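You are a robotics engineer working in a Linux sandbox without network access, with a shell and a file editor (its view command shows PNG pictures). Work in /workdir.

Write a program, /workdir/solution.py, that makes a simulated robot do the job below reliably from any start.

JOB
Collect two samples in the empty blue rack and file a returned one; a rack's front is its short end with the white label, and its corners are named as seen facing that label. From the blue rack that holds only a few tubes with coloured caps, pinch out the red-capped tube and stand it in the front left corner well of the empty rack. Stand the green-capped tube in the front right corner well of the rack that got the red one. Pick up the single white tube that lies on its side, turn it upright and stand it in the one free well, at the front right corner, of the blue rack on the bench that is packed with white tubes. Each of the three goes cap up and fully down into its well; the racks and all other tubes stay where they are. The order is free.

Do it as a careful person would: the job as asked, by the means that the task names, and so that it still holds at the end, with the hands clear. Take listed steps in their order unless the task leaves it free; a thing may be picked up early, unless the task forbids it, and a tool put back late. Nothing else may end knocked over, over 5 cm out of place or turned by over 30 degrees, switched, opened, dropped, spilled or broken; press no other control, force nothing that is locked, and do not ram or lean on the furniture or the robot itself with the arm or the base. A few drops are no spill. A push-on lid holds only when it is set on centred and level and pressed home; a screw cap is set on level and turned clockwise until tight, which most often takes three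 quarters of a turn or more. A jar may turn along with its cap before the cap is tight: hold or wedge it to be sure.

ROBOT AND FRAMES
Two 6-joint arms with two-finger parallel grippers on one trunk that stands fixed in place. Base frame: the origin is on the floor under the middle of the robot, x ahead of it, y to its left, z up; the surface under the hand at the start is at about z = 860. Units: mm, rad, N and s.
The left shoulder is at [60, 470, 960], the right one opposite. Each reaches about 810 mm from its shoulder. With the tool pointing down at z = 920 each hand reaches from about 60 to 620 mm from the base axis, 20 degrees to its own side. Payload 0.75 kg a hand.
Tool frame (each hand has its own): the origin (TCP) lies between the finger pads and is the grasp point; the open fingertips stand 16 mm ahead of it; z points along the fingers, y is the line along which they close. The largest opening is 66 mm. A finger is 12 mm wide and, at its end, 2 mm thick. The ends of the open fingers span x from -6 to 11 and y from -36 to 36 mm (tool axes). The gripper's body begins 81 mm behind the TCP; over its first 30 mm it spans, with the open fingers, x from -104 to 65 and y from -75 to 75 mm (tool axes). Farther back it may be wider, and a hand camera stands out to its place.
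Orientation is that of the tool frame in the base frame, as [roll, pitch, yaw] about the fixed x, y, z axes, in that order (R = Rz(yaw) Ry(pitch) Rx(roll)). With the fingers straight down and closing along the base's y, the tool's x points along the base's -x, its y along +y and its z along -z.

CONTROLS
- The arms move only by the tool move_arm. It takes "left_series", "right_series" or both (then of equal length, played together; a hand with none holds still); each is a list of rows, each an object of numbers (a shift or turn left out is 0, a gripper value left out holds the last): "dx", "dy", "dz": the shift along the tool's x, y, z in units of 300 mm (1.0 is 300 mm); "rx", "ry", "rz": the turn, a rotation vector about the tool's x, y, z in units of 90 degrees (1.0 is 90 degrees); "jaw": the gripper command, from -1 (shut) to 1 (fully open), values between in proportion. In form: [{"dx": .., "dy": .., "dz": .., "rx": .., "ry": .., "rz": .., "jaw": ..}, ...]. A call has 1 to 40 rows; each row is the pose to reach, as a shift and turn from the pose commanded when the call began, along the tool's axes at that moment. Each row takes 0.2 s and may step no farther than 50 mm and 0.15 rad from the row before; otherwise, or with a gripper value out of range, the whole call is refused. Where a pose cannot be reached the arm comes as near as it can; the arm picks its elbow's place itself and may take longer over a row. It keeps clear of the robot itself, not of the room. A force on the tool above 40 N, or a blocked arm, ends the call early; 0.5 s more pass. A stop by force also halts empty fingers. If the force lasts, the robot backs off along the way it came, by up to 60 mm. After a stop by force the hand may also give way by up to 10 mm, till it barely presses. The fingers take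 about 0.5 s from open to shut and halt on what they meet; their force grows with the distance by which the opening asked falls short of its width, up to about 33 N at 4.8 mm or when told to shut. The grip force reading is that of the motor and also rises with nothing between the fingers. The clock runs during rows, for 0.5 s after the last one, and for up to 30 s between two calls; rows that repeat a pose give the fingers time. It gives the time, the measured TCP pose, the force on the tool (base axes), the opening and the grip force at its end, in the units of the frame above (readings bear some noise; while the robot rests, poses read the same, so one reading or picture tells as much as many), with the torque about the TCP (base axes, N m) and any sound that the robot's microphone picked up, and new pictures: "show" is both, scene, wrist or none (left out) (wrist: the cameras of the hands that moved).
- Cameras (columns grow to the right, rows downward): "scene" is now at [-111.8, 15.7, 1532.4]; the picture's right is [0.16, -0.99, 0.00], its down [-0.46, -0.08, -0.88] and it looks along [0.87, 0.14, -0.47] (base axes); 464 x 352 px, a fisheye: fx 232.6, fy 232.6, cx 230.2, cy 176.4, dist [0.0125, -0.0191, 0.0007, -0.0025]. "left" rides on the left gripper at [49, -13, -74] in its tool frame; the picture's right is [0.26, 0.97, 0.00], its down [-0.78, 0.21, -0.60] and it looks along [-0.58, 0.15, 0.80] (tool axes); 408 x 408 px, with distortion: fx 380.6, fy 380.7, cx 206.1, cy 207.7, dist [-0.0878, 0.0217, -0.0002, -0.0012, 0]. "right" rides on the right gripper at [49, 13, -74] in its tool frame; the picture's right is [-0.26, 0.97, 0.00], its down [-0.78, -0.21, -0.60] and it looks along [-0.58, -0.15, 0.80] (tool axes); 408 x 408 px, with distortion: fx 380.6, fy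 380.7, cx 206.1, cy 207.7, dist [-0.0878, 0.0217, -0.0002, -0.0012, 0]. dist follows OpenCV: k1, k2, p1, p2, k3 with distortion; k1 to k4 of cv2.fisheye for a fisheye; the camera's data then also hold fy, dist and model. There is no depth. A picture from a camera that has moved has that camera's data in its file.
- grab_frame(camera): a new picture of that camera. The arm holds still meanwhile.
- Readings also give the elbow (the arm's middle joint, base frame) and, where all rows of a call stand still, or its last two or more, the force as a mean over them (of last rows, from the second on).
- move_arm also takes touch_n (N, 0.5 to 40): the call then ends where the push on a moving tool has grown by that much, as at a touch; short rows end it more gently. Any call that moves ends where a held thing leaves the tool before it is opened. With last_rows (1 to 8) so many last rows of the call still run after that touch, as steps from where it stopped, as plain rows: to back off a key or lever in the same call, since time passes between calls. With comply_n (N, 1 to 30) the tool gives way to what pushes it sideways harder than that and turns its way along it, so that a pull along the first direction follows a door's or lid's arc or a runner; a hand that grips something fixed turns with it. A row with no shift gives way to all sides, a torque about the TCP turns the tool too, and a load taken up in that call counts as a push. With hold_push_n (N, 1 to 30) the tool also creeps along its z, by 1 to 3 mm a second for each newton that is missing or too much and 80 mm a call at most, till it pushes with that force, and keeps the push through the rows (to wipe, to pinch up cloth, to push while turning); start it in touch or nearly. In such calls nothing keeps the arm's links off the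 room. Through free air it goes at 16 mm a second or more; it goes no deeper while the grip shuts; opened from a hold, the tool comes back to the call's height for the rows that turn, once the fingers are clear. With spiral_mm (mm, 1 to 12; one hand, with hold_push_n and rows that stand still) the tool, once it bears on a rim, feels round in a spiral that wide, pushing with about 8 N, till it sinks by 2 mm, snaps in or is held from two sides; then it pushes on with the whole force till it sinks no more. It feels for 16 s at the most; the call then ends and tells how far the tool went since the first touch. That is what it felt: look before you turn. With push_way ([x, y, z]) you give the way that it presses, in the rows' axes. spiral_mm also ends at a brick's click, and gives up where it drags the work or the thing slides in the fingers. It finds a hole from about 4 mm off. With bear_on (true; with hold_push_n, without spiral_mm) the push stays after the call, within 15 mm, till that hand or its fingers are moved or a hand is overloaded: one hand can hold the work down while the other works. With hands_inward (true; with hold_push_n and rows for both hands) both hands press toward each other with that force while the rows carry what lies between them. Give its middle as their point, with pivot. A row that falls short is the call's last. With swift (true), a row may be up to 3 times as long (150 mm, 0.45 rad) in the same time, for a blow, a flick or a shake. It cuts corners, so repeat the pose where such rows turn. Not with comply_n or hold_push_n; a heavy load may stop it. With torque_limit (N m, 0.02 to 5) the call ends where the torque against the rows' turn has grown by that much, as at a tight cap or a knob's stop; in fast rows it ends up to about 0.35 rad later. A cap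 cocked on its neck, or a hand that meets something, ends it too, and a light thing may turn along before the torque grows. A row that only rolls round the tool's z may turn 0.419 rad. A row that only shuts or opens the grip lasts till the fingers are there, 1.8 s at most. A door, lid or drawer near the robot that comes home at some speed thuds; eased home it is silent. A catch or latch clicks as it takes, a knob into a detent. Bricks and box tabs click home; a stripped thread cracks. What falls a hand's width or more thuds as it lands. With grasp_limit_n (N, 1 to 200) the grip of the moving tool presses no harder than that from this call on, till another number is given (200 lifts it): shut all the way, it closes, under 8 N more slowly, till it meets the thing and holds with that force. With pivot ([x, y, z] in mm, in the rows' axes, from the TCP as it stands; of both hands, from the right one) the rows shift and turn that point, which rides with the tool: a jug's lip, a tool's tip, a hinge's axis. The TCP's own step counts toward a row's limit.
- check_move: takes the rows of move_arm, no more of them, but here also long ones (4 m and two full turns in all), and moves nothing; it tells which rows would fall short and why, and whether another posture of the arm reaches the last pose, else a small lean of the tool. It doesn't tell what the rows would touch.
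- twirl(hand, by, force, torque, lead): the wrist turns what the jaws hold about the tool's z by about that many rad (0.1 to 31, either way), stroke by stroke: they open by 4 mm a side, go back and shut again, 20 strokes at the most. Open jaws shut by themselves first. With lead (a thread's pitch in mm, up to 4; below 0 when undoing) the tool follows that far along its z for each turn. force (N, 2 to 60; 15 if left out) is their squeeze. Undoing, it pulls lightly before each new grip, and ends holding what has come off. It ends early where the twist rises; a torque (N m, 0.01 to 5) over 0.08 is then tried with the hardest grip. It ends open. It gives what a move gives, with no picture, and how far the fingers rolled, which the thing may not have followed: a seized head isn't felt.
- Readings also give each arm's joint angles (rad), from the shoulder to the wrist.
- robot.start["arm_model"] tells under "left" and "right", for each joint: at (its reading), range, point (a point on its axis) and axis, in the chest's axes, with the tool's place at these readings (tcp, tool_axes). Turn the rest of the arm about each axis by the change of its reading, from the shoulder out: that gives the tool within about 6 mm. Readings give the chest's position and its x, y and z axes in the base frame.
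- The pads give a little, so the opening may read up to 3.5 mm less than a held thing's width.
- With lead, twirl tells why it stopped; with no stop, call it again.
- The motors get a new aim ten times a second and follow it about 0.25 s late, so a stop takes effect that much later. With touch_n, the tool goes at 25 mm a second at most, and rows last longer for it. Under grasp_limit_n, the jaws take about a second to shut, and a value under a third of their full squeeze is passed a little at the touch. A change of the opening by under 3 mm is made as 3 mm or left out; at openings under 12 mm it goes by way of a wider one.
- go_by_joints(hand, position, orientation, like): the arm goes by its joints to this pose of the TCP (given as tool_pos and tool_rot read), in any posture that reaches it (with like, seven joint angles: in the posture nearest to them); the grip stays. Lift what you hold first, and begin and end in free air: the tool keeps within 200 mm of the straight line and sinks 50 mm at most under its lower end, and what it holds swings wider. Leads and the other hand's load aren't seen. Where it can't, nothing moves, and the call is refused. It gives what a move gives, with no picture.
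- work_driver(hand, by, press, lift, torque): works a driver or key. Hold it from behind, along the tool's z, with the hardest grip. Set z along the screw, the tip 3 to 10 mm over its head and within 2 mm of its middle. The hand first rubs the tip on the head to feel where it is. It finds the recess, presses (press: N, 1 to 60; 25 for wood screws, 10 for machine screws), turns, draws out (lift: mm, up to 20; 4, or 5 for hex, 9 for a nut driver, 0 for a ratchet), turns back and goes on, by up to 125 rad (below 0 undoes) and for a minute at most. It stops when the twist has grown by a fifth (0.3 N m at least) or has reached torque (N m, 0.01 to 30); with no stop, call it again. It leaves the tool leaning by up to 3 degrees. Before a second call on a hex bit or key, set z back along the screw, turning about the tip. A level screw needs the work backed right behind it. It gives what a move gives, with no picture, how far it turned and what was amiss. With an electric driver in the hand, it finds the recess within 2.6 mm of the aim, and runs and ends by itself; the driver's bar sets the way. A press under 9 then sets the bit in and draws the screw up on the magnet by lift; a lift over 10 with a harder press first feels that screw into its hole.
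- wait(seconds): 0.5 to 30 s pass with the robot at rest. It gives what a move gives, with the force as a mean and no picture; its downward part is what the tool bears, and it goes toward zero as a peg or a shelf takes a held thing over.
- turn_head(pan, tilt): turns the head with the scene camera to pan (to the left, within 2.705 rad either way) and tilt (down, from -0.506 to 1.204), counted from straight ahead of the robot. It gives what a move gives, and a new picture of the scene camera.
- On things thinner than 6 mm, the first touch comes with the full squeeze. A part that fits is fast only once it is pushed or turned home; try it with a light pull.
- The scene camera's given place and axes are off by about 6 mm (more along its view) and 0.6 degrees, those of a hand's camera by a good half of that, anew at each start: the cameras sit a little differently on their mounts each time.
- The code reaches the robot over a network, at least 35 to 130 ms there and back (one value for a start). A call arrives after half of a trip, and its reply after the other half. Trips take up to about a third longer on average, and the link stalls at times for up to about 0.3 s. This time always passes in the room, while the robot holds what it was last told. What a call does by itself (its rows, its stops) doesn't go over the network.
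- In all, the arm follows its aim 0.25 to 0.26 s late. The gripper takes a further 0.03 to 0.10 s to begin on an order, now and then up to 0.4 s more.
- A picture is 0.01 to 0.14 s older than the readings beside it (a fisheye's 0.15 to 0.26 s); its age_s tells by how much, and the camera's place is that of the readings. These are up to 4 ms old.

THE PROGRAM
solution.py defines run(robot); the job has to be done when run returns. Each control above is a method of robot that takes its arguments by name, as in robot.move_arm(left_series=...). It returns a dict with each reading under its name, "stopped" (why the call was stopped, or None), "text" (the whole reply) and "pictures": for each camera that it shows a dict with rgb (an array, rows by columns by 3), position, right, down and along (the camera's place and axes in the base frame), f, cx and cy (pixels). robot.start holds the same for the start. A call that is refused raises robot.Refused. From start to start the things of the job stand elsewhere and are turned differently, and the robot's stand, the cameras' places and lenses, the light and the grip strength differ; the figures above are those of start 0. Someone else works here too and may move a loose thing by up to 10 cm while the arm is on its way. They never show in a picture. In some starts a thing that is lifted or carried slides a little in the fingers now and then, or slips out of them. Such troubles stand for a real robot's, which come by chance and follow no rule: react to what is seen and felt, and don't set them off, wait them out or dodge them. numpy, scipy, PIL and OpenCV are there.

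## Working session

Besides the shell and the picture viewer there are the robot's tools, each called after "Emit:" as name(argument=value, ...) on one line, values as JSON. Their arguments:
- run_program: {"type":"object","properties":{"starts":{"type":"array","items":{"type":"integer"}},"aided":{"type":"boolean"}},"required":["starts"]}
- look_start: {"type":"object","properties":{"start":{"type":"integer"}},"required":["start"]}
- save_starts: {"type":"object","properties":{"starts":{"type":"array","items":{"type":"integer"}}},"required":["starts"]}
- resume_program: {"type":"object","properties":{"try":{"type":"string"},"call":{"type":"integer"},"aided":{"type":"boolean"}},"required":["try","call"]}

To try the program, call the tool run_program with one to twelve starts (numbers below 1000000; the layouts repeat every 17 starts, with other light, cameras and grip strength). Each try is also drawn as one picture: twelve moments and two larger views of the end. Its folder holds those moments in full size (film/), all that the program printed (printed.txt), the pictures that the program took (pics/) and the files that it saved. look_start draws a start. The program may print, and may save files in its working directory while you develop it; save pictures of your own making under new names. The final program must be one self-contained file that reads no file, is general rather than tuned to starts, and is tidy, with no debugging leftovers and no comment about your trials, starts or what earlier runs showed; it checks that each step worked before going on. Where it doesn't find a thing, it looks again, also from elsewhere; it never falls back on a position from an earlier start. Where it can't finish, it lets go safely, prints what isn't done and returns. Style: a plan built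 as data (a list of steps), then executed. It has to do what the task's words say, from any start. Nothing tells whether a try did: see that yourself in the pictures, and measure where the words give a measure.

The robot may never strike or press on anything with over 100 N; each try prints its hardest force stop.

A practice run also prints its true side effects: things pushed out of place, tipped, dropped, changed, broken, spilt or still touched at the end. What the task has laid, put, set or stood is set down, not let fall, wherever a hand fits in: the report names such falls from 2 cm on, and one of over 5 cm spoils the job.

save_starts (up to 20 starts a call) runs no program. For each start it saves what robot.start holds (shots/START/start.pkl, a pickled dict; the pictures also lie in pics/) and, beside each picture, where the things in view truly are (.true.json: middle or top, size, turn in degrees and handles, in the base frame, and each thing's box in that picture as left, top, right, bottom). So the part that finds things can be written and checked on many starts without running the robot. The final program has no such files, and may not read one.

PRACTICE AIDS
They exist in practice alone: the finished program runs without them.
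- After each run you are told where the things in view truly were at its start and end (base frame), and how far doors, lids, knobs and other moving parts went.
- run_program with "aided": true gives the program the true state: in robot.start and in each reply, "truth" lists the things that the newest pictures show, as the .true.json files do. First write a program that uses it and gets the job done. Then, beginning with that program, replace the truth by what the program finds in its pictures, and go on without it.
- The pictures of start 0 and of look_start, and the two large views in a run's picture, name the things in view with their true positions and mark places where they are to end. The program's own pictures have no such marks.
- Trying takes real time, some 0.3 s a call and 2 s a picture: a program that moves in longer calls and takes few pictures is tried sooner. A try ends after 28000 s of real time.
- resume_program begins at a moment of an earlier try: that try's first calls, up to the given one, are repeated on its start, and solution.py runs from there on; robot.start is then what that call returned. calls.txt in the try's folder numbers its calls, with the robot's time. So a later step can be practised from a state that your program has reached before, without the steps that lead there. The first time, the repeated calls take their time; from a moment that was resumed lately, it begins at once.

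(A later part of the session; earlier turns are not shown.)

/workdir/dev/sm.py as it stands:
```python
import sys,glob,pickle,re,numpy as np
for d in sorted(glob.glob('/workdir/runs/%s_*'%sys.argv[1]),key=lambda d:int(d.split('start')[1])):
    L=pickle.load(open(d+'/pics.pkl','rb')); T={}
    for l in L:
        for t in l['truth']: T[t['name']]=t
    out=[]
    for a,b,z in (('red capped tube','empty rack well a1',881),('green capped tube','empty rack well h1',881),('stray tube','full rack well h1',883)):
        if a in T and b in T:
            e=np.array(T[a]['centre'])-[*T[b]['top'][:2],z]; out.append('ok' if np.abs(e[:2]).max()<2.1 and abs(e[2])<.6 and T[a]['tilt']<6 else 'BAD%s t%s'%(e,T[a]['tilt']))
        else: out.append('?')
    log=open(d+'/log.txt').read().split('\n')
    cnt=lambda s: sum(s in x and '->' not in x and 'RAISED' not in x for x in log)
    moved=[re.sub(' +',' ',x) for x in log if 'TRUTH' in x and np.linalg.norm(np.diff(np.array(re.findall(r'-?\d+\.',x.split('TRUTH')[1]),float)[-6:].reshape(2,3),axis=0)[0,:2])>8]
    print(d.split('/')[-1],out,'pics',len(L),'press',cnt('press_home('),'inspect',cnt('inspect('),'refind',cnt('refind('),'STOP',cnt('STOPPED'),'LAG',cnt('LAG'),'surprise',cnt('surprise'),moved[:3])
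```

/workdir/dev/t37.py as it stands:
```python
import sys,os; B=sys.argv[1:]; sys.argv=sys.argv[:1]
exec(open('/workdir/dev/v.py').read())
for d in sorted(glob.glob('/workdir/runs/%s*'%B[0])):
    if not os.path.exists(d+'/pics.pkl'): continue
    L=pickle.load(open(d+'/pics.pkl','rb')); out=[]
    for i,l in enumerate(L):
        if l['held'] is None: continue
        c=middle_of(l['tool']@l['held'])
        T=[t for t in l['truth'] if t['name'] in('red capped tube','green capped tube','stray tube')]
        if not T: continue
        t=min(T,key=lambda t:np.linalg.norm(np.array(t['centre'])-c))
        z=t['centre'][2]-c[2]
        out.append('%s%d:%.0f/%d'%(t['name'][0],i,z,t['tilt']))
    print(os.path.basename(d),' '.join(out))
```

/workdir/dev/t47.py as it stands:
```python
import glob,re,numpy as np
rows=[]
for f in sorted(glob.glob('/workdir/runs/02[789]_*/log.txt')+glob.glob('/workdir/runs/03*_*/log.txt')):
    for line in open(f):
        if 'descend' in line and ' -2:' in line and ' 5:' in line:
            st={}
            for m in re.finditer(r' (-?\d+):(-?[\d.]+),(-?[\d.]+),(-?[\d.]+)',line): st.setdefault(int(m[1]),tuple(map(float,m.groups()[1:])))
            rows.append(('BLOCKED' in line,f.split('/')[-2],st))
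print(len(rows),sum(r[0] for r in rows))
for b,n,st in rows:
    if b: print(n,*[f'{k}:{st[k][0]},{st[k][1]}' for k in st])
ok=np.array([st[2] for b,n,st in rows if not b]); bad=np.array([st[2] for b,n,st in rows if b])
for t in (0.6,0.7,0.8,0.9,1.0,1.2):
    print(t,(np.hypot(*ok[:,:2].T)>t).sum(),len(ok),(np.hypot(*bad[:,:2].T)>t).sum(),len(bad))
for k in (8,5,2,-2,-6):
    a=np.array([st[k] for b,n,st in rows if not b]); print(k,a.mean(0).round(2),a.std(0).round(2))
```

Emit:
run_program(starts=[52,53,54,55,56,57,58,59,60,68,69,70], aided=true)

```text
start 52: the program ran to its end; ended at 406 s after 274 calls; force stops 0; side effects: none; picture: runs/033_start52/film.png
truly, at the start (base frame, mm): empty rack well a1 top [365.0, 35.0, 862.0], turned 153.0 degrees; green capped tube middle [470.0, -32.0, 881.0], turned -90.0 degrees; empty rack well h1 top [309.0, 64.0, 862.0], turned 153.0 degrees; stray tube middle [360.0, 179.0, 864.0], turned -90.0 degrees; full rack well h1 top [320.0, -202.0, 862.0], turned -90.0 degrees; sample tube middle [320.0, -139.0, 883.0], turned 135.0 degrees; sample tube middle [329.0, -139.0, 883.0], turned 180.0 degrees; sample tube middle [320.0, -148.0, 883.0], turned 90.0 degrees; sample tube middle [329.0, -148.0, 883.0], turned 45.0 degrees; sample tube middle [338.0, -139.0, 883.0], turned -90.0 degrees; sample tube middle [320.0, -157.0, 883.0], turned 0.0 degrees; sample tube middle [338.0, -148.0, 883.0], turned -45.0 degrees; sample tube middle [329.0, -157.0, 883.0], turned 45.0 degrees; sample tube middle [347.0, -139.0, 883.0], turned 180.0 degrees; sample tube middle [320.0, -166.0, 883.0], turned 135.0 degrees; sample tube middle [338.0, -157.0, 883.0], turned 0.0 degrees
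truly, at the end (base frame, mm): red capped tube middle [361.0, 37.0, 881.0], turned -166.0 degrees; empty rack well a1 top [361.0, 37.0, 862.0], turned 154.0 degrees; green capped tube middle [305.0, 65.0, 881.0], turned -91.0 degrees; empty rack well h1 top [305.0, 65.0, 862.0], turned 154.0 degrees; stray tube middle [321.0, -202.0, 883.0], turned 138.0 degrees; full rack well h1 top [321.0, -202.0, 862.0], turned -90.0 degrees; sample tube middle [330.0, -202.0, 883.0], turned -45.0 degrees; sample tube middle [339.0, -202.0, 883.0], turned -90.0 degrees; sample tube middle [348.0, -202.0, 883.0], turned 0.0 degrees; sample tube middle [321.0, -193.0, 883.0], turned 0.0 degrees; sample tube middle [357.0, -202.0, 883.0], turned -45.0 degrees; sample tube middle [330.0, -193.0, 883.0], turned -180.0 degrees; sample tube middle [339.0, -193.0, 883.0], turned -45.0 degrees; sample tube middle [366.0, -202.0, 883.0], turned -180.0 degrees; sample tube middle [348.0, -193.0, 883.0], turned 0.0 degrees; sample tube middle [375.0, -202.0, 883.0], turned 90.0 degrees
truly, parts that move: clear key slides from 0 (shut) to 2 (open) mm: -0 at the start, -0 to -0 on the way, -0 at the end; scan key slides from 0 (shut) to 2 (open) mm: -0 at the start, -0 to -0 on the way, -0 at the end; scanner hood turns from 0 (shut) to 100 (open) degrees: -0 at the start, -0 to -0 on the way, -0 at the end; covers drawer slides from 0 (shut) to 380 (open) mm: 0 at the start, 0 to 0 on the way, 0 at the end; picker guard slides from 0 (shut) to 300 (open) mm: 0 at the start, 0 to 0 on the way, 0 at the end
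The red tube: the tube landed on the well's rim.
The red tube: the tube landed on the well's rim.
The red tube: the tube landed on the well's rim.
All three tubes stand in their wells.

start 53: the program ran to its end; ended at 428 s after 272 calls; force stops 0; side effects: none; picture: runs/033_start53/film.png
truly, at the start (base frame, mm): empty rack well a1 top [396.0, 6.0, 862.0], turned 113.0 degrees; empty rack well h1 top [371.0, 63.0, 862.0], turned 113.0 degrees; stray tube middle [360.0, 179.0, 864.0], turned -90.0 degrees; full rack well h1 top [320.0, -201.0, 862.0], turned -90.0 degrees; sample tube middle [321.0, -148.0, 883.0], turned 90.0 degrees; sample tube middle [321.0, -139.0, 883.0], turned 135.0 degrees; sample tube middle [329.0, -148.0, 883.0], turned 45.0 degrees; sample tube middle [330.0, -138.0, 883.0], turned 180.0 degrees; sample tube middle [320.0, -157.0, 883.0], turned 0.0 degrees; sample tube middle [329.0, -157.0, 883.0], turned 45.0 degrees; sample tube middle [338.0, -147.0, 883.0], turned -45.0 degrees; sample tube middle [338.0, -138.0, 883.0], turned -90.0 degrees; sample tube middle [338.0, -157.0, 883.0], turned 0.0 degrees; sample tube middle [321.0, -166.0, 883.0], turned 135.0 degrees; sample tube middle [330.0, -166.0, 883.0], turned 135.0 degrees; sample tube middle [347.0, -147.0, 883.0], turned -90.0 degrees
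truly, at the end (base frame, mm): red capped tube middle [395.0, 6.0, 881.0], turned -139.0 degrees; empty rack well a1 top [395.0, 6.0, 862.0], turned 114.0 degrees; green capped tube middle [369.0, 64.0, 881.0], turned -74.0 degrees; empty rack well h1 top [369.0, 64.0, 862.0], turned 114.0 degrees; full rack well h1 top [320.0, -201.0, 862.0], turned -90.0 degrees; sample tube middle [383.0, -201.0, 883.0], turned 90.0 degrees; sample tube middle [392.0, -201.0, 883.0], turned 0.0 degrees; sample tube middle [383.0, -192.0, 883.0], turned 135.0 degrees; sample tube middle [401.0, -201.0, 883.0], turned 90.0 degrees; sample tube middle [374.0, -183.0, 883.0], turned 0.0 degrees; sample tube middle [392.0, -192.0, 883.0], turned 90.0 degrees; sample tube middle [410.0, -201.0, 883.0], turned -135.0 degrees; sample tube middle [383.0, -183.0, 883.0], turned 45.0 degrees; sample tube middle [401.0, -192.0, 883.0], turned 45.0 degrees; sample tube middle [365.0, -174.0, 883.0], turned -45.0 degrees; sample tube middle [419.0, -201.0, 883.0], turned -45.0 degrees
truly, parts that move: scan key slides from 0 (shut) to 2 (open) mm: -0 at the start, -0 to -0 on the way, -0 at the end; scanner hood turns from 0 (shut) to 100 (open) degrees: -0 at the start, -0 to -0 on the way, -0 at the end; covers drawer slides from 0 (shut) to 380 (open) mm: 0 at the start, 0 to 0 on the way, 0 at the end; picker guard slides from 0 (shut) to 300 (open) mm: 0 at the start, 0 to 0 on the way, 0 at the end; clear key slides from 0 (shut) to 2 (open) mm: -0 at the start, -0 to -0 on the way, -0 at the end
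The green tube: the tube landed on the well's rim.
All three tubes stand in their wells.

start 54: the program ran to its end; ended at 349 s after 221 calls; force stops 0; side effects: none; picture: runs/033_start54/film.png
truly, at the start (base frame, mm): empty rack well a1 top [431.0, -47.0, 862.0], turned 72.0 degrees; green capped tube middle [520.0, -31.0, 881.0], turned -90.0 degrees; empty rack well h1 top [450.0, 13.0, 862.0], turned 72.0 degrees; stray tube middle [410.0, 179.0, 864.0], turned -90.0 degrees; full rack well h1 top [370.0, -201.0, 862.0], turned -90.0 degrees; sample tube middle [371.0, -139.0, 883.0], turned 135.0 degrees; sample tube middle [371.0, -148.0, 883.0], turned 90.0 degrees; sample tube middle [380.0, -138.0, 883.0], turned 180.0 degrees; sample tube middle [370.0, -157.0, 883.0], turned 0.0 degrees; sample tube middle [379.0, -148.0, 883.0], turned 45.0 degrees; sample tube middle [371.0, -166.0, 883.0], turned 135.0 degrees; sample tube middle [379.0, -157.0, 883.0], turned 45.0 degrees; sample tube middle [388.0, -138.0, 883.0], turned -90.0 degrees; sample tube middle [388.0, -147.0, 883.0], turned -45.0 degrees; sample tube middle [380.0, -166.0, 883.0], turned 135.0 degrees; sample tube middle [370.0, -175.0, 883.0], turned 0.0 degrees
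truly, at the end (base frame, mm): red capped tube middle [430.0, -47.0, 881.0], turned -109.0 degrees; empty rack well a1 top [430.0, -47.0, 862.0], turned 72.0 degrees; empty rack well h1 top [449.0, 13.0, 862.0], turned 72.0 degrees; stray tube middle [370.0, -202.0, 883.0], turned 135.0 degrees; full rack well h1 top [371.0, -202.0, 862.0], turned -90.0 degrees; sample tube middle [380.0, -202.0, 883.0], turned -45.0 degrees; sample tube middle [371.0, -193.0, 883.0], turned 0.0 degrees; sample tube middle [389.0, -202.0, 883.0], turned -90.0 degrees; sample tube middle [380.0, -193.0, 883.0], turned -180.0 degrees; sample tube middle [398.0, -202.0, 883.0], turned 0.0 degrees; sample tube middle [389.0, -193.0, 883.0], turned -45.0 degrees; sample tube middle [370.0, -184.0, 883.0], turned -180.0 degrees; sample tube middle [407.0, -202.0, 883.0], turned -45.0 degrees; sample tube middle [379.0, -184.0, 883.0], turned 135.0 degrees; sample tube middle [398.0, -193.0, 883.0], turned 0.0 degrees; sample tube middle [416.0, -202.0, 883.0], turned -180.0 degrees
truly, parts that move: clear key slides from 0 (shut) to 2 (open) mm: -0 at the start, -0 to -0 on the way, -0 at the end; covers drawer slides from 0 (shut) to 380 (open) mm: 0 at the start, 0 to 0 on the way, 0 at the end; scanner hood turns from 0 (shut) to 100 (open) degrees: -0 at the start, -0 to -0 on the way, -0 at the end
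All three tubes stand in their wells.

start 55: the program ran to its end; ended at 383 s after 232 calls; force stops 0; side effects: none; picture: runs/033_start55/film.png
truly, at the start (base frame, mm): red capped tube middle [470.0, -18.0, 881.0], turned -90.0 degrees; empty rack well a1 top [396.0, -63.0, 862.0], turned 114.0 degrees; empty rack well h1 top [371.0, -5.0, 862.0], turned 114.0 degrees; stray tube middle [360.0, 129.0, 864.0], turned -90.0 degrees; full rack well h1 top [320.0, -251.0, 862.0], turned -90.0 degrees; sample tube middle [321.0, -189.0, 883.0], turned 135.0 degrees; sample tube middle [330.0, -188.0, 883.0], turned 180.0 degrees; sample tube middle [338.0, -188.0, 883.0], turned -90.0 degrees; sample tube middle [321.0, -198.0, 883.0], turned 90.0 degrees; sample tube middle [329.0, -198.0, 883.0], turned 45.0 degrees; sample tube middle [348.0, -188.0, 883.0], turned 180.0 degrees; sample tube middle [338.0, -197.0, 883.0], turned -45.0 degrees; sample tube middle [320.0, -207.0, 883.0], turned 0.0 degrees; sample tube middle [329.0, -207.0, 883.0], turned 45.0 degrees; sample tube middle [347.0, -197.0, 883.0], turned -90.0 degrees; sample tube middle [356.0, -189.0, 883.0], turned 45.0 degrees
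truly, at the end (base frame, mm): empty rack well a1 top [396.0, -61.0, 862.0], turned 114.0 degrees; empty rack well h1 top [370.0, -4.0, 862.0], turned 114.0 degrees; stray tube middle [319.0, -251.0, 883.0], turned 135.0 degrees; full rack well h1 top [320.0, -252.0, 862.0], turned -90.0 degrees; sample tube middle [329.0, -252.0, 883.0], turned -45.0 degrees; sample tube middle [338.0, -252.0, 883.0], turned -90.0 degrees; sample tube middle [347.0, -252.0, 883.0], turned 0.0 degrees; sample tube middle [320.0, -243.0, 883.0], turned 0.0 degrees; sample tube middle [329.0, -243.0, 883.0], turned 180.0 degrees; sample tube middle [356.0, -252.0, 883.0], turned -45.0 degrees; sample tube middle [338.0, -243.0, 883.0], turned -45.0 degrees; sample tube middle [365.0, -252.0, 883.0], turned 180.0 degrees; sample tube middle [347.0, -243.0, 883.0], turned 0.0 degrees; sample tube middle [320.0, -234.0, 883.0], turned 180.0 degrees; sample tube middle [329.0, -234.0, 883.0], turned 135.0 degrees; sample tube middle [356.0, -243.0, 883.0], turned -90.0 degrees
truly, parts that move: scan key slides from 0 (shut) to 2 (open) mm: -0 at the start, -0 to -0 on the way, -0 at the end; scanner hood turns from 0 (shut) to 100 (open) degrees: -0 at the start, -0 to -0 on the way, -0 at the end; clear key slides from 0 (shut) to 2 (open) mm: -0 at the start, -0 to -0 on the way, -0 at the end; covers drawer slides from 0 (shut) to 380 (open) mm: 0 at the start, 0 to 0 on the way, 0 at the end; spare racks drawer slides from 0 (shut) to 380 (open) mm: 0 at the start, 0 to 0 on the way, 0 at the end
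The white tube: the tube has slid in the fingers.
All three tubes stand in their wells.

start 56: the program ran to its end; ended at 361 s after 239 calls; force stops 0; side effects: none; picture: runs/033_start56/film.png
truly, at the start (base frame, mm): empty rack well a1 top [386.0, -2.0, 862.0], turned 100.0 degrees; green capped tube middle [470.0, -31.0, 881.0], turned -90.0 degrees; empty rack well h1 top [375.0, 60.0, 862.0], turned 100.0 degrees; stray tube middle [360.0, 179.0, 864.0], turned -90.0 degrees; full rack well h1 top [320.0, -201.0, 862.0], turned -90.0 degrees; sample tube middle [321.0, -139.0, 883.0], turned 135.0 degrees; sample tube middle [330.0, -138.0, 883.0], turned 180.0 degrees; sample tube middle [338.0, -138.0, 883.0], turned -90.0 degrees; sample tube middle [321.0, -148.0, 883.0], turned 90.0 degrees; sample tube middle [329.0, -148.0, 883.0], turned 45.0 degrees; sample tube middle [338.0, -147.0, 883.0], turned -45.0 degrees; sample tube middle [348.0, -138.0, 883.0], turned 180.0 degrees; sample tube middle [320.0, -157.0, 883.0], turned 0.0 degrees; sample tube middle [329.0, -157.0, 883.0], turned 45.0 degrees; sample tube middle [347.0, -147.0, 883.0], turned -90.0 degrees; sample tube middle [338.0, -157.0, 883.0], turned 0.0 degrees
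truly, at the end (base frame, mm): red capped tube middle [385.0, -1.0, 881.0], turned -136.0 degrees; empty rack well a1 top [385.0, -1.0, 862.0], turned 101.0 degrees; green capped tube middle [373.0, 61.0, 881.0], turned -71.0 degrees; empty rack well h1 top [374.0, 61.0, 862.0], turned 101.0 degrees; full rack well h1 top [321.0, -202.0, 862.0], turned -90.0 degrees; sample tube middle [384.0, -201.0, 883.0], turned 90.0 degrees; sample tube middle [375.0, -193.0, 883.0], turned 0.0 degrees; sample tube middle [393.0, -201.0, 883.0], turned 0.0 degrees; sample tube middle [384.0, -192.0, 883.0], turned 135.0 degrees; sample tube middle [402.0, -201.0, 883.0], turned 90.0 degrees; sample tube middle [375.0, -184.0, 883.0], turned 0.0 degrees; sample tube middle [393.0, -192.0, 883.0], turned 90.0 degrees; sample tube middle [411.0, -201.0, 883.0], turned -135.0 degrees; sample tube middle [384.0, -183.0, 883.0], turned 45.0 degrees; sample tube middle [366.0, -175.0, 883.0], turned -45.0 degrees; sample tube middle [402.0, -192.0, 883.0], turned 45.0 degrees
truly, parts that move: scan key slides from 0 (shut) to 2 (open) mm: -0 at the start, -0 to -0 on the way, -0 at the end; scanner hood turns from 0 (shut) to 100 (open) degrees: -0 at the start, -0 to -0 on the way, -0 at the end; covers drawer slides from 0 (shut) to 380 (open) mm: 0 at the start, 0 to 0 on the way, 0 at the end; picker guard slides from 0 (shut) to 300 (open) mm: 0 at the start, 0 to 0 on the way, 0 at the end; clear key slides from 0 (shut) to 2 (open) mm: -0 at the start, -0 to -0 on the way, -0 at the end
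The red tube: the tube landed on the well's rim.
All three tubes stand in their wells.

start 57: the program ran to its end; ended at 365 s after 237 calls; force stops 0; side effects: none; picture: runs/033_start57/film.png
truly, at the start (base frame, mm): empty rack well a1 top [390.0, 15.0, 862.0], turned 108.0 degrees; empty rack well h1 top [371.0, 75.0, 862.0], turned 108.0 degrees; full rack well h1 top [320.0, -152.0, 862.0], turned -90.0 degrees; sample tube middle [320.0, -89.0, 883.0], turned 135.0 degrees; sample tube middle [320.0, -98.0, 883.0], turned 90.0 degrees; sample tube middle [320.0, -107.0, 883.0], turned 0.0 degrees; sample tube middle [329.0, -89.0, 883.0], turned 180.0 degrees; sample tube middle [329.0, -98.0, 883.0], turned 45.0 degrees; sample tube middle [320.0, -116.0, 883.0], turned 135.0 degrees; sample tube middle [329.0, -107.0, 883.0], turned 45.0 degrees; sample tube middle [320.0, -125.0, 883.0], turned 0.0 degrees; sample tube middle [329.0, -116.0, 883.0], turned 135.0 degrees; sample tube middle [338.0, -89.0, 883.0], turned -90.0 degrees; sample tube middle [338.0, -98.0, 883.0], turned -45.0 degrees; sample tube middle [338.0, -107.0, 883.0], turned 0.0 degrees; sample tube middle [329.0, -125.0, 883.0], turned 135.0 degrees
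truly, at the end (base frame, mm): red capped tube middle [390.0, 19.0, 881.0], turned -123.0 degrees; empty rack well a1 top [389.0, 19.0, 862.0], turned 109.0 degrees; green capped tube middle [369.0, 79.0, 881.0], turned -133.0 degrees; empty rack well h1 top [369.0, 78.0, 862.0], turned 109.0 degrees; full rack well h1 top [320.0, -152.0, 862.0], turned -90.0 degrees; sample tube middle [374.0, -152.0, 883.0], turned 90.0 degrees; sample tube middle [383.0, -152.0, 883.0], turned 90.0 degrees; sample tube middle [365.0, -143.0, 883.0], turned -45.0 degrees; sample tube middle [392.0, -152.0, 883.0], turned 0.0 degrees; sample tube middle [374.0, -143.0, 883.0], turned 0.0 degrees; sample tube middle [401.0, -152.0, 883.0], turned 90.0 degrees; sample tube middle [383.0, -143.0, 883.0], turned 135.0 degrees; sample tube middle [356.0, -134.0, 883.0], turned -90.0 degrees; sample tube middle [365.0, -134.0, 883.0], turned 90.0 degrees; sample tube middle [410.0, -152.0, 883.0], turned -135.0 degrees; sample tube middle [392.0, -143.0, 883.0], turned 90.0 degrees
truly, parts that move: clear key slides from 0 (shut) to 2 (open) mm: -0 at the start, -0 to -0 on the way, -0 at the end; scanner hood turns from 0 (shut) to 100 (open) degrees: -0 at the start, -0 to -0 on the way, -0 at the end; covers drawer slides from 0 (shut) to 380 (open) mm: 0 at the start, 0 to 0 on the way, 0 at the end; picker guard slides from 0 (shut) to 300 (open) mm: 0 at the start, 0 to 0 on the way, 0 at the end
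The green tube: the tube landed on the well's rim.
All three tubes stand in their wells.

start 58: the program ran to its end; ended at 352 s after 230 calls; force stops 0; side effects: none; picture: runs/033_start58/film.png
truly, at the start (base frame, mm): empty rack well a1 top [346.0, 68.0, 862.0], turned -156.0 degrees; green capped tube middle [470.0, -31.0, 881.0], turned -90.0 degrees; empty rack well h1 top [288.0, 42.0, 862.0], turned -156.0 degrees; stray tube middle [360.0, 179.0, 864.0], turned -90.0 degrees; full rack well h1 top [320.0, -201.0, 862.0], turned -90.0 degrees; sample tube middle [321.0, -139.0, 883.0], turned 135.0 degrees; empty tube rack middle [337.0, 10.0, 872.0], turned -156.0 degrees; sample tube middle [321.0, -148.0, 883.0], turned 90.0 degrees; sample tube middle [330.0, -138.0, 883.0], turned 180.0 degrees; sample tube middle [320.0, -157.0, 883.0], turned 0.0 degrees; sample tube middle [329.0, -148.0, 883.0], turned 45.0 degrees; sample tube middle [321.0, -166.0, 883.0], turned 135.0 degrees; sample tube middle [338.0, -138.0, 883.0], turned -90.0 degrees; sample tube middle [329.0, -157.0, 883.0], turned 45.0 degrees; sample tube middle [338.0, -147.0, 883.0], turned -45.0 degrees; sample tube middle [320.0, -175.0, 883.0], turned 0.0 degrees
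truly, at the end (base frame, mm): red capped tube middle [346.0, 68.0, 881.0], turned -112.0 degrees; empty rack well a1 top [346.0, 68.0, 862.0], turned -156.0 degrees; green capped tube middle [288.0, 42.0, 881.0], turned -112.0 degrees; empty rack well h1 top [288.0, 42.0, 862.0], turned -156.0 degrees; stray tube middle [320.0, -201.0, 883.0], turned -90.0 degrees; full rack well h1 top [320.0, -202.0, 862.0], turned -90.0 degrees; sample tube middle [329.0, -202.0, 883.0], turned -45.0 degrees; sample tube middle [338.0, -202.0, 883.0], turned -90.0 degrees; sample tube middle [347.0, -202.0, 883.0], turned 0.0 degrees; sample tube middle [320.0, -193.0, 883.0], turned 0.0 degrees; sample tube middle [356.0, -202.0, 883.0], turned -45.0 degrees; sample tube middle [329.0, -193.0, 883.0], turned 180.0 degrees; sample tube middle [338.0, -193.0, 883.0], turned -45.0 degrees; sample tube middle [365.0, -202.0, 883.0], turned 180.0 degrees; sample tube middle [347.0, -193.0, 883.0], turned 0.0 degrees; sample tube middle [374.0, -202.0, 883.0], turned 90.0 degrees
truly, parts that move: scan key slides from 0 (shut) to 2 (open) mm: -0 at the start, -0 to -0 on the way, -0 at the end; clear key slides from 0 (shut) to 2 (open) mm: -0 at the start, -0 to -0 on the way, -0 at the end; scanner hood turns from 0 (shut) to 100 (open) degrees: -0 at the start, -0 to -0 on the way, -0 at the end; covers drawer slides from 0 (shut) to 380 (open) mm: 0 at the start, 0 to 0 on the way, 0 at the end; picker guard slides from 0 (shut) to 300 (open) mm: 0 at the start, 0 to 0 on the way, 0 at the end
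All three tubes stand in their wells.

start 59: the program ran to its end; ended at 352 s after 222 calls; force stops 0; side effects: none; picture: runs/033_start59/film.png
truly, at the start (base frame, mm): empty rack well a1 top [386.0, 51.0, 862.0], turned -151.0 degrees; empty rack well h1 top [331.0, 20.0, 862.0], turned -151.0 degrees; stray tube middle [410.0, 179.0, 864.0], turned -90.0 degrees; full rack well h1 top [370.0, -201.0, 862.0], turned -90.0 degrees; sample tube middle [371.0, -148.0, 883.0], turned 90.0 degrees; sample tube middle [371.0, -139.0, 883.0], turned 135.0 degrees; sample tube middle [370.0, -157.0, 883.0], turned 0.0 degrees; sample tube middle [371.0, -166.0, 883.0], turned 135.0 degrees; sample tube middle [370.0, -175.0, 883.0], turned 0.0 degrees; sample tube middle [379.0, -148.0, 883.0], turned 45.0 degrees; sample tube middle [380.0, -138.0, 883.0], turned 180.0 degrees; sample tube middle [379.0, -157.0, 883.0], turned 45.0 degrees; sample tube middle [380.0, -166.0, 883.0], turned 135.0 degrees; sample tube middle [371.0, -183.0, 883.0], turned 180.0 degrees; sample tube middle [380.0, -175.0, 883.0], turned 135.0 degrees; sample tube middle [388.0, -147.0, 883.0], turned -45.0 degrees
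truly, at the end (base frame, mm): red capped tube middle [386.0, 52.0, 881.0], turned -115.0 degrees; empty rack well a1 top [386.0, 52.0, 862.0], turned -151.0 degrees; green capped tube middle [330.0, 21.0, 881.0], turned -122.0 degrees; empty rack well h1 top [330.0, 21.0, 862.0], turned -151.0 degrees; stray tube middle [371.0, -202.0, 883.0], turned 171.0 degrees; full rack well h1 top [371.0, -202.0, 862.0], turned -90.0 degrees; sample tube middle [380.0, -202.0, 883.0], turned -45.0 degrees; sample tube middle [371.0, -193.0, 883.0], turned 0.0 degrees; sample tube middle [389.0, -202.0, 883.0], turned -90.0 degrees; sample tube middle [380.0, -193.0, 883.0], turned -180.0 degrees; sample tube middle [398.0, -202.0, 883.0], turned 0.0 degrees; sample tube middle [371.0, -184.0, 883.0], turned -180.0 degrees; sample tube middle [389.0, -193.0, 883.0], turned -45.0 degrees; sample tube middle [407.0, -202.0, 883.0], turned -45.0 degrees; sample tube middle [380.0, -184.0, 883.0], turned 135.0 degrees; sample tube middle [398.0, -193.0, 883.0], turned 0.0 degrees
truly, parts that move: covers drawer slides from 0 (shut) to 380 (open) mm: 0 at the start, 0 to 0 on the way, 0 at the end; scanner hood turns from 0 (shut) to 100 (open) degrees: -0 at the start, -0 to -0 on the way, -0 at the end; picker guard slides from 0 (shut) to 300 (open) mm: 0 at the start, 0 to 0 on the way, 0 at the end; clear key slides from 0 (shut) to 2 (open) mm: -0 at the start, -0 to -0 on the way, -0 at the end
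All three tubes stand in their wells.

start 60: the program ran to its end; ended at 357 s after 219 calls; force stops 0; side effects: none; picture: runs/033_start60/film.png
truly, at the start (base frame, mm): red capped tube middle [521.0, 81.0, 881.0], turned -90.0 degrees; empty rack well a1 top [335.0, 66.0, 862.0], turned -77.0 degrees; empty rack well h1 top [349.0, 5.0, 862.0], turned -77.0 degrees; stray tube middle [410.0, 229.0, 864.0], turned -90.0 degrees; full rack well h1 top [370.0, -152.0, 862.0], turned -90.0 degrees; sample tube middle [370.0, -134.0, 883.0], turned 180.0 degrees; sample tube middle [370.0, -125.0, 883.0], turned 0.0 degrees; sample tube middle [370.0, -143.0, 883.0], turned 0.0 degrees; sample tube middle [370.0, -116.0, 883.0], turned 135.0 degrees; sample tube middle [370.0, -107.0, 883.0], turned 0.0 degrees; sample tube middle [379.0, -134.0, 883.0], turned 135.0 degrees; sample tube middle [379.0, -125.0, 883.0], turned 135.0 degrees; sample tube middle [379.0, -143.0, 883.0], turned 180.0 degrees; sample tube middle [379.0, -116.0, 883.0], turned 135.0 degrees; sample tube middle [379.0, -152.0, 883.0], turned -45.0 degrees; sample tube middle [370.0, -98.0, 883.0], turned 90.0 degrees
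truly, at the end (base frame, mm): red capped tube middle [336.0, 66.0, 881.0], turned -78.0 degrees; empty rack well a1 top [335.0, 67.0, 862.0], turned -77.0 degrees; green capped tube middle [350.0, 5.0, 881.0], turned -30.0 degrees; empty rack well h1 top [350.0, 5.0, 862.0], turned -77.0 degrees; stray tube middle [371.0, -152.0, 883.0], turned 153.0 degrees; full rack well h1 top [371.0, -152.0, 862.0], turned -90.0 degrees; sample tube middle [380.0, -152.0, 883.0], turned -45.0 degrees; sample tube middle [389.0, -152.0, 883.0], turned -90.0 degrees; sample tube middle [371.0, -143.0, 883.0], turned 0.0 degrees; sample tube middle [398.0, -152.0, 883.0], turned 0.0 degrees; sample tube middle [380.0, -143.0, 883.0], turned -180.0 degrees; sample tube middle [407.0, -152.0, 883.0], turned -45.0 degrees; sample tube middle [389.0, -143.0, 883.0], turned -45.0 degrees; sample tube middle [371.0, -134.0, 883.0], turned -180.0 degrees; sample tube middle [416.0, -152.0, 883.0], turned -180.0 degrees; sample tube middle [398.0, -143.0, 883.0], turned 0.0 degrees
truly, parts that move: clear key slides from 0 (shut) to 2 (open) mm: -0 at the start, -0 to -0 on the way, -0 at the end; scan key slides from 0 (shut) to 2 (open) mm: -0 at the start, -0 to -0 on the way, -0 at the end; scanner hood turns from 0 (shut) to 100 (open) degrees: -0 at the start, -0 to -0 on the way, -0 at the end; covers drawer slides from 0 (shut) to 380 (open) mm: 0 at the start, 0 to 0 on the way, 0 at the end; picker guard slides from 0 (shut) to 300 (open) mm: 0 at the start, 0 to 0 on the way, 0 at the end; tube count dial turns from 0 (shut) to 150 (open) degrees: 0 at the start, 0 to 0 on the way, 0 at the end
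All three tubes stand in their wells.

start 68: the program ran to its end; ended at 326 s after 214 calls; force stops 0; side effects: none; picture: runs/033_start68/film.png
truly, at the start (base frame, mm): red capped tube middle [520.0, 32.0, 881.0], turned -90.0 degrees; empty rack well a1 top [410.0, 57.0, 862.0], turned 170.0 degrees; green capped tube middle [520.0, -31.0, 881.0], turned -90.0 degrees; empty rack well h1 top [348.0, 68.0, 862.0], turned 170.0 degrees; stray tube middle [410.0, 179.0, 864.0], turned -90.0 degrees; full rack well h1 top [370.0, -201.0, 862.0], turned -90.0 degrees; sample tube middle [371.0, -139.0, 883.0], turned 135.0 degrees; sample tube middle [371.0, -148.0, 883.0], turned 90.0 degrees; sample tube middle [380.0, -138.0, 883.0], turned 180.0 degrees; sample tube middle [370.0, -157.0, 883.0], turned 0.0 degrees; sample tube middle [379.0, -148.0, 883.0], turned 45.0 degrees; sample tube middle [388.0, -138.0, 883.0], turned -90.0 degrees; sample tube middle [371.0, -166.0, 883.0], turned 135.0 degrees; sample tube middle [379.0, -157.0, 883.0], turned 45.0 degrees; sample tube middle [388.0, -147.0, 883.0], turned -45.0 degrees; sample tube middle [398.0, -138.0, 883.0], turned 180.0 degrees
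truly, at the end (base frame, mm): red capped tube middle [411.0, 56.0, 881.0], turned -157.0 degrees; empty rack well a1 top [411.0, 56.0, 862.0], turned 169.0 degrees; green capped tube middle [349.0, 68.0, 881.0], turned -93.0 degrees; empty rack well h1 top [349.0, 68.0, 862.0], turned 169.0 degrees; full rack well h1 top [371.0, -202.0, 862.0], turned -90.0 degrees; sample tube middle [398.0, -202.0, 883.0], turned 0.0 degrees; sample tube middle [389.0, -193.0, 883.0], turned -45.0 degrees; sample tube middle [407.0, -202.0, 883.0], turned -45.0 degrees; sample tube middle [398.0, -193.0, 883.0], turned 0.0 degrees; sample tube middle [416.0, -202.0, 883.0], turned -180.0 degrees; sample tube middle [389.0, -184.0, 883.0], turned -180.0 degrees; sample tube middle [407.0, -193.0, 883.0], turned -90.0 degrees; sample tube middle [380.0, -175.0, 883.0], turned 135.0 degrees; sample tube middle [398.0, -184.0, 883.0], turned -90.0 degrees; sample tube middle [425.0, -202.0, 883.0], turned 90.0 degrees; sample tube middle [416.0, -193.0, 883.0], turned -45.0 degrees
truly, parts that move: scan key slides from 0 (shut) to 2 (open) mm: -0 at the start, -0 to -0 on the way, -0 at the end; clear key slides from 0 (shut) to 2 (open) mm: -0 at the start, -0 to -0 on the way, -0 at the end; covers drawer slides from 0 (shut) to 380 (open) mm: 0 at the start, 0 to 0 on the way, 0 at the end; scanner hood turns from 0 (shut) to 100 (open) degrees: -0 at the start, -0 to -0 on the way, -0 at the end
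All three tubes stand in their wells.

start 69: the program ran to its end; ended at 336 s after 215 calls; force stops 0; side effects: none; picture: runs/033_start69/film.png
truly, at the start (base frame, mm): empty rack well a1 top [365.0, 35.0, 862.0], turned 153.0 degrees; empty rack well h1 top [309.0, 64.0, 862.0], turned 153.0 degrees; stray tube middle [360.0, 179.0, 864.0], turned -90.0 degrees; full rack well h1 top [320.0, -201.0, 862.0], turned -90.0 degrees; sample tube middle [338.0, -138.0, 883.0], turned -90.0 degrees; sample tube middle [330.0, -138.0, 883.0], turned 180.0 degrees; sample tube middle [348.0, -138.0, 883.0], turned 180.0 degrees; sample tube middle [321.0, -139.0, 883.0], turned 135.0 degrees; sample tube middle [356.0, -139.0, 883.0], turned 45.0 degrees; sample tube middle [338.0, -147.0, 883.0], turned -45.0 degrees; sample tube middle [329.0, -148.0, 883.0], turned 45.0 degrees; sample tube middle [347.0, -147.0, 883.0], turned -90.0 degrees; sample tube middle [366.0, -139.0, 883.0], turned 90.0 degrees; sample tube middle [321.0, -148.0, 883.0], turned 90.0 degrees; sample tube middle [356.0, -147.0, 883.0], turned -90.0 degrees; sample tube middle [338.0, -157.0, 883.0], turned 0.0 degrees
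truly, at the end (base frame, mm): red capped tube middle [364.0, 37.0, 881.0], turned -165.0 degrees; empty rack well a1 top [365.0, 37.0, 862.0], turned 153.0 degrees; green capped tube middle [309.0, 66.0, 881.0], turned -94.0 degrees; empty rack well h1 top [309.0, 66.0, 862.0], turned 153.0 degrees; stray tube middle [321.0, -201.0, 883.0], turned 138.0 degrees; full rack well h1 top [320.0, -201.0, 862.0], turned -90.0 degrees; sample tube middle [329.0, -201.0, 883.0], turned -45.0 degrees; sample tube middle [338.0, -201.0, 883.0], turned -90.0 degrees; sample tube middle [347.0, -201.0, 883.0], turned 0.0 degrees; sample tube middle [320.0, -192.0, 883.0], turned 0.0 degrees; sample tube middle [356.0, -201.0, 883.0], turned -45.0 degrees; sample tube middle [329.0, -192.0, 883.0], turned 180.0 degrees; sample tube middle [338.0, -192.0, 883.0], turned -45.0 degrees; sample tube middle [365.0, -201.0, 883.0], turned 180.0 degrees; sample tube middle [347.0, -192.0, 883.0], turned 0.0 degrees; sample tube middle [374.0, -201.0, 883.0], turned 90.0 degrees
truly, parts that move: scan key slides from 0 (shut) to 2 (open) mm: -0 at the start, -0 to -0 on the way, -0 at the end; scanner hood turns from 0 (shut) to 100 (open) degrees: -0 at the start, -0 to -0 on the way, -0 at the end; covers drawer slides from 0 (shut) to 380 (open) mm: 0 at the start, 0 to 0 on the way, 0 at the end; picker guard slides from 0 (shut) to 300 (open) mm: 0 at the start, 0 to 0 on the way, 0 at the end; clear key slides from 0 (shut) to 2 (open) mm: -0 at the start, -0 to -0 on the way, -0 at the end
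All three tubes stand in their wells.

start 70: the program ran to its end; ended at 348 s after 216 calls; force stops 0; side effects: none; picture: runs/033_start70/film.png
truly, at the start (base frame, mm): red capped tube middle [470.0, 32.0, 881.0], turned -90.0 degrees; empty rack well a1 top [396.0, 6.0, 862.0], turned 113.0 degrees; green capped tube middle [470.0, -31.0, 881.0], turned -90.0 degrees; empty rack well h1 top [371.0, 63.0, 862.0], turned 113.0 degrees; stray tube middle [360.0, 179.0, 864.0], turned -90.0 degrees; full rack well h1 top [320.0, -201.0, 862.0], turned -90.0 degrees; sample tube middle [338.0, -138.0, 883.0], turned -90.0 degrees; sample tube middle [348.0, -138.0, 883.0], turned 180.0 degrees; sample tube middle [330.0, -138.0, 883.0], turned 180.0 degrees; sample tube middle [356.0, -139.0, 883.0], turned 45.0 degrees; sample tube middle [321.0, -139.0, 883.0], turned 135.0 degrees; sample tube middle [366.0, -139.0, 883.0], turned 90.0 degrees; sample tube middle [338.0, -147.0, 883.0], turned -45.0 degrees; sample tube middle [347.0, -147.0, 883.0], turned -90.0 degrees; sample tube middle [329.0, -148.0, 883.0], turned 45.0 degrees; sample tube middle [356.0, -147.0, 883.0], turned -90.0 degrees
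truly, at the end (base frame, mm): red capped tube middle [395.0, 7.0, 881.0], turned -136.0 degrees; empty rack well a1 top [395.0, 7.0, 862.0], turned 114.0 degrees; green capped tube middle [370.0, 64.0, 881.0], turned -73.0 degrees; empty rack well h1 top [370.0, 64.0, 862.0], turned 114.0 degrees; full rack well h1 top [320.0, -202.0, 862.0], turned -90.0 degrees; sample tube middle [392.0, -202.0, 883.0], turned 0.0 degrees; sample tube middle [383.0, -193.0, 883.0], turned 135.0 degrees; sample tube middle [401.0, -202.0, 883.0], turned 90.0 degrees; sample tube middle [374.0, -184.0, 883.0], turned 0.0 degrees; sample tube middle [392.0, -193.0, 883.0], turned 90.0 degrees; sample tube middle [410.0, -202.0, 883.0], turned -135.0 degrees; sample tube middle [383.0, -184.0, 883.0], turned 45.0 degrees; sample tube middle [401.0, -193.0, 883.0], turned 45.0 degrees; sample tube middle [419.0, -202.0, 883.0], turned -45.0 degrees; sample tube middle [374.0, -175.0, 883.0], turned 90.0 degrees; sample tube middle [392.0, -184.0, 883.0], turned -135.0 degrees
truly, parts that move: scan key slides from 0 (shut) to 2 (open) mm: -0 at the start, -0 to -0 on the way, -0 at the end; scanner hood turns from 0 (shut) to 100 (open) degrees: -0 at the start, -0 to -0 on the way, -0 at the end; covers drawer slides from 0 (shut) to 380 (open) mm: 0 at the start, 0 to 0 on the way, 0 at the end; picker guard slides from 0 (shut) to 300 (open) mm: 0 at the start, 0 to 0 on the way, 0 at the end; clear key slides from 0 (shut) to 2 (open) mm: -0 at the start, -0 to -0 on the way, -0 at the end
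All three tubes stand in their wells.
```

```bash
cd /workdir; python3 dev/sm.py 033; grep -h -E "descend (17|8):.*BLOCKED|measure \(pic" runs/033_start52/log.txt | cut -c1-170 | head -14; python3 dev/t47.py | tail -22
```

```text
033_start52 ['ok', 'ok', 'ok'] pics 70 press 0 inspect 1 refind 0 STOP 0 LAG 0 surprise 0 []
033_start53 ['ok', 'ok', 'ok'] pics 78 press 0 inspect 6 refind 0 STOP 0 LAG 0 surprise 0 [' 271.9 #176 TRUTH stray tube [360. 179. 864.] -> [443. 140. 864.]']
033_start54 ['ok', 'ok', 'ok'] pics 61 press 0 inspect 1 refind 0 STOP 0 LAG 0 surprise 0 []
033_start55 ['ok', 'ok', 'ok'] pics 65 press 0 inspect 2 refind 0 STOP 0 LAG 0 surprise 0 []
033_start56 ['ok', 'ok', 'ok'] pics 63 press 0 inspect 1 refind 0 STOP 0 LAG 0 surprise 0 []
033_start57 ['ok', 'ok', 'ok'] pics 63 press 0 inspect 2 refind 0 STOP 0 LAG 0 surprise 0 []
033_start58 ['ok', 'ok', 'ok'] pics 60 press 1 inspect 1 refind 0 STOP 0 LAG 0 surprise 0 []
033_start59 ['ok', 'ok', 'ok'] pics 61 press 0 inspect 1 refind 0 STOP 0 LAG 0 surprise 0 []
033_start60 ['ok', 'ok', 'ok'] pics 60 press 0 inspect 1 refind 0 STOP 0 LAG 0 surprise 0 []
033_start68 ['ok', 'ok', 'ok'] pics 58 press 0 inspect 1 refind 0 STOP 0 LAG 0 surprise 0 []
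033_start69 ['ok', 'ok', 'ok'] pics 58 press 0 inspect 1 refind 0 STOP 0 LAG 0 surprise 0 []
033_start70 ['ok', 'ok', 'ok'] pics 58 press 0 inspect 1 refind 0 STOP 0 LAG 0 surprise 0 []
 115.6 #65       measure (pic22,pic23) q [0.97 0.89] foot [ 0.4  0.1 -0. ] cap [-0.1 -0.1 -0. ]
 124.8 #74       measure (pic24,pic25) q [0.94 0.8 ] foot [-1.7 -0.8 -0.1] cap [ 0.2 -0.1 -0.2]
 129.2 #79     descend 8:-0.4,-0.1,0.2 5:0.2,-0.4,0.3 2:-0.2,-0.4,0.4 -2:0.8,-0.7,2.1 -2:1.5,-1.1,2.0 Fz11 BLOCKED
 144.5 #87       measure (pic27,pic28) q [0.77 0.86] foot [ 0. -0.  0.] cap [-0. -0.  0.]
 153.5 #96       measure (pic29,pic30) q [1.   0.74] foot [ 0.1 -0.1  0.5] cap [-0.1 -0.1  0.5]
 157.9 #101     descend 8:0.3,-0.4,1.5 5:-0.6,-0.3,-0.0 2:0.4,-0.4,-0.1 -2:1.2,-0.8,2.5 -2:1.7,-1.0,2.1 Fz12 BLOCKED
 172.1 #109       measure (pic32,pic33) q [1.  0.8] foot [ 0. -0.  0.] cap [-0. -0.  0.]
 181.1 #118       measure (pic34,pic35) q [0.97 0.74] foot [ 0. -0.  0.] cap [-0. -0.  0.]
 185.3 #123     descend 8:-0.2,-0.2,0.3 5:0.9,-0.1,0.1 2:-0.3,0.0,-0.4 -2:1.1,-0.5,2.0 -2:1.4,-0.7,1.9 Fz12 BLOCKED
 195.7 #130       measure (pic37,pic38) q [1.   0.94] foot [0. 0. 0.] cap [-0.  0.  0.]
 204.6 #139       measure (pic39,pic40) q [1.  0.8] foot [0.9 0.1 0.2] cap [-0.2 -0.   0.2]
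 259.3 #176       measure (pic46,pic47) q [1.   0.91] foot [-0.  -0.1 -0.3] cap [ 0.1 -0.  -0.3]
 268.8 #185       measure (pic48,pic49) q [1. 1.] foot [ 0. -0.  0.] cap [-0. -0.  0.]
 313.1 #212     measure (pic56) q [0.86] foot [-0.   0.7  0.7] cap [0.  0.4 0.7]
030_start1 8:-3.1,2.3 5:-3.2,1.0 2:-2.0,0.1 -2:-1.3,0.1 -6:1.3,0.1
030_start10 8:0.3,0.2 5:-0.1,0.3 2:0.3,0.4 -2:1.7,0.6
030_start12 8:-0.6,0.2 5:0.5,0.1 2:0.5,0.3 -2:1.8,0.8
032_start42 8:0.1,1.6 5:-0.1,1.3 2:0.9,0.0 -2:1.1,0.1
032_start51 8:-0.8,-0.2 5:0.4,0.1 2:1.4,0.0 -2:2.0,-0.6
033_start52 8:-0.4,-0.1 5:0.2,-0.4 2:-0.2,-0.4 -2:0.8,-0.7
033_start52 8:0.3,-0.4 5:-0.6,-0.3 2:0.4,-0.4 -2:1.2,-0.8
033_start52 8:-0.2,-0.2 5:0.9,-0.1 2:-0.3,0.0 -2:1.1,-0.5
033_start53 8:-0.3,0.2 5:-0.3,0.1 2:0.5,-0.1 -2:2.0,-0.0
033_start56 8:0.8,-0.1 5:0.9,-0.3 2:0.9,-0.3 -2:1.2,-0.6 -6:3.1,-1.8
033_start57 8:-0.6,-0.2 5:-0.2,-0.5 2:0.3,0.1 -2:2.4,-0.1
0.6 49 150 10 19
0.7 38 150 9 19
0.8 29 150 8 19
0.9 18 150 7 19
1.0 9 150 4 19
1.2 5 150 3 19
8 [ 0.21 -0.01  0.48] [0.53 0.46 0.69]
5 [ 0.19 -0.02  0.1 ] [0.45 0.41 0.62]
2 [ 0.11 -0.02  0.01] [0.43 0.41 0.62]
-2 [ 0.21 -0.06  0.25] [0.44 0.38 0.67]
-6 [ 0.24 -0.03  0.03] [0.48 0.42 0.67]
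```

```bash
cd /workdir; python3 dev/t37.py 033_start52 2>&1 | tail -12 | cut -c1-160; grep -B8 -A8 "press_home(" runs/033_start58/log.txt | cut -c1-170; grep -E "inspect|pick_lying|RAISED" runs/033_start53/log.txt | cut -c1-150; python3 dev/v.py 033_start52 8 1.5 22:41 1
```

```text
033_start52 r23:-2/1 r25:-2/1 r28:-2/2 r30:-1/2 r33:-2/1 r35:-1/2 r38:-2/2 r40:-2/1 g47:-3/0 g49:-2/0 s63:0/1 s65:-0/1
 129.3 #74     gauge -> P([20.5  0.  43.7] z[-0.49 -0.   -0.87])
 133.6 #79     descend 8:-0.5,-0.2,0.9 5:0.4,0.1,-0.2 2:0.1,0.0,-0.1 -2:0.9,0.4,0.9 -6:0.1,-0.2,-0.6 Fz7 
 136.4 #83     TRUTH red capped tube [345.  68. 889.] -> [346.  67. 883.]
 137.4 #83     descend -11:0.3,-0.4,1.0 -16:-0.2,-0.1,0.8 -22:0.8,-0.0,-0.2 Fz7 
 141.4 #86   seating(,red,rack0,(0,0))
 148.4 #89     sight(,left,rack0,pic27) -> S(pic27 n77 m13.2)
 148.4 #89     cap_excess(S(pic27 n77 m13.2),(0,0),red) -> 1.22
 148.4 #89   seating -> 1.22
 148.4 #89   press_home(,rack0,(0,0))
 159.0 #99     descend 25:-0.1,-0.3,0.5 19:0.8,-0.2,-0.4 14:0.7,0.1,0.5 10:0.4,-0.0,-0.3 7:0.6,0.4,0.1 4:0.5,-0.5,-0.1 1:-0.2,-1.2,-0.5 Fz6 
 161.1 #101   seating(,red,rack0,(0,0))
 163.7 #103     sight(,left,rack0,pic29) -> S(pic29 n77 m13.1)
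 163.7 #103     cap_excess(S(pic29 n77 m13.1),(0,0),red) -> 0.79
 163.7 #103   seating -> 0.79
 163.7 #103 deliver -> (rack0,(0,0))
 163.7 #103 fetch(,green,(rack0,(7,0)))
 163.7 #103   find_lying(,green,[400.   0. 860.],0)
 193.9 #125   insert RAISED Trouble("the tube landed on the well's rim")
 193.9 #125 deliver RAISED Trouble("the tube landed on the well's rim")
 239.4 #160     inspect(,P([445.4 -26.1 863.8] z[-0.87  0.5   0.  ]))
 268.0 #173     inspect(,P([363.8 157.9 863.8] z[0. 1. 0.]))
 293.5 #186     inspect(,P([499.5 -17.3 888.8] z[-0.94  0.34  0.  ]))
 303.1 #190     inspect(,P([466.2 -10.4 888.8] z[0.77 0.64 0.  ]))
 315.6 #195     inspect(,P([391.8  -0.5 888.8] z[0.64 0.77 0.  ]))
 326.5 #201     inspect(,P([454.3 118.3 863.8] z[-0.34  0.94  0.  ]))
 334.7 #205     inspect -> (P([439.  157.8 863.8] z[ 0.36 -0.93  0.  ]),white)
 334.7 #205   pick_lying(,left,P([439.  157.8 863.8] z[ 0.36 -0.93  0.  ]),False)
```

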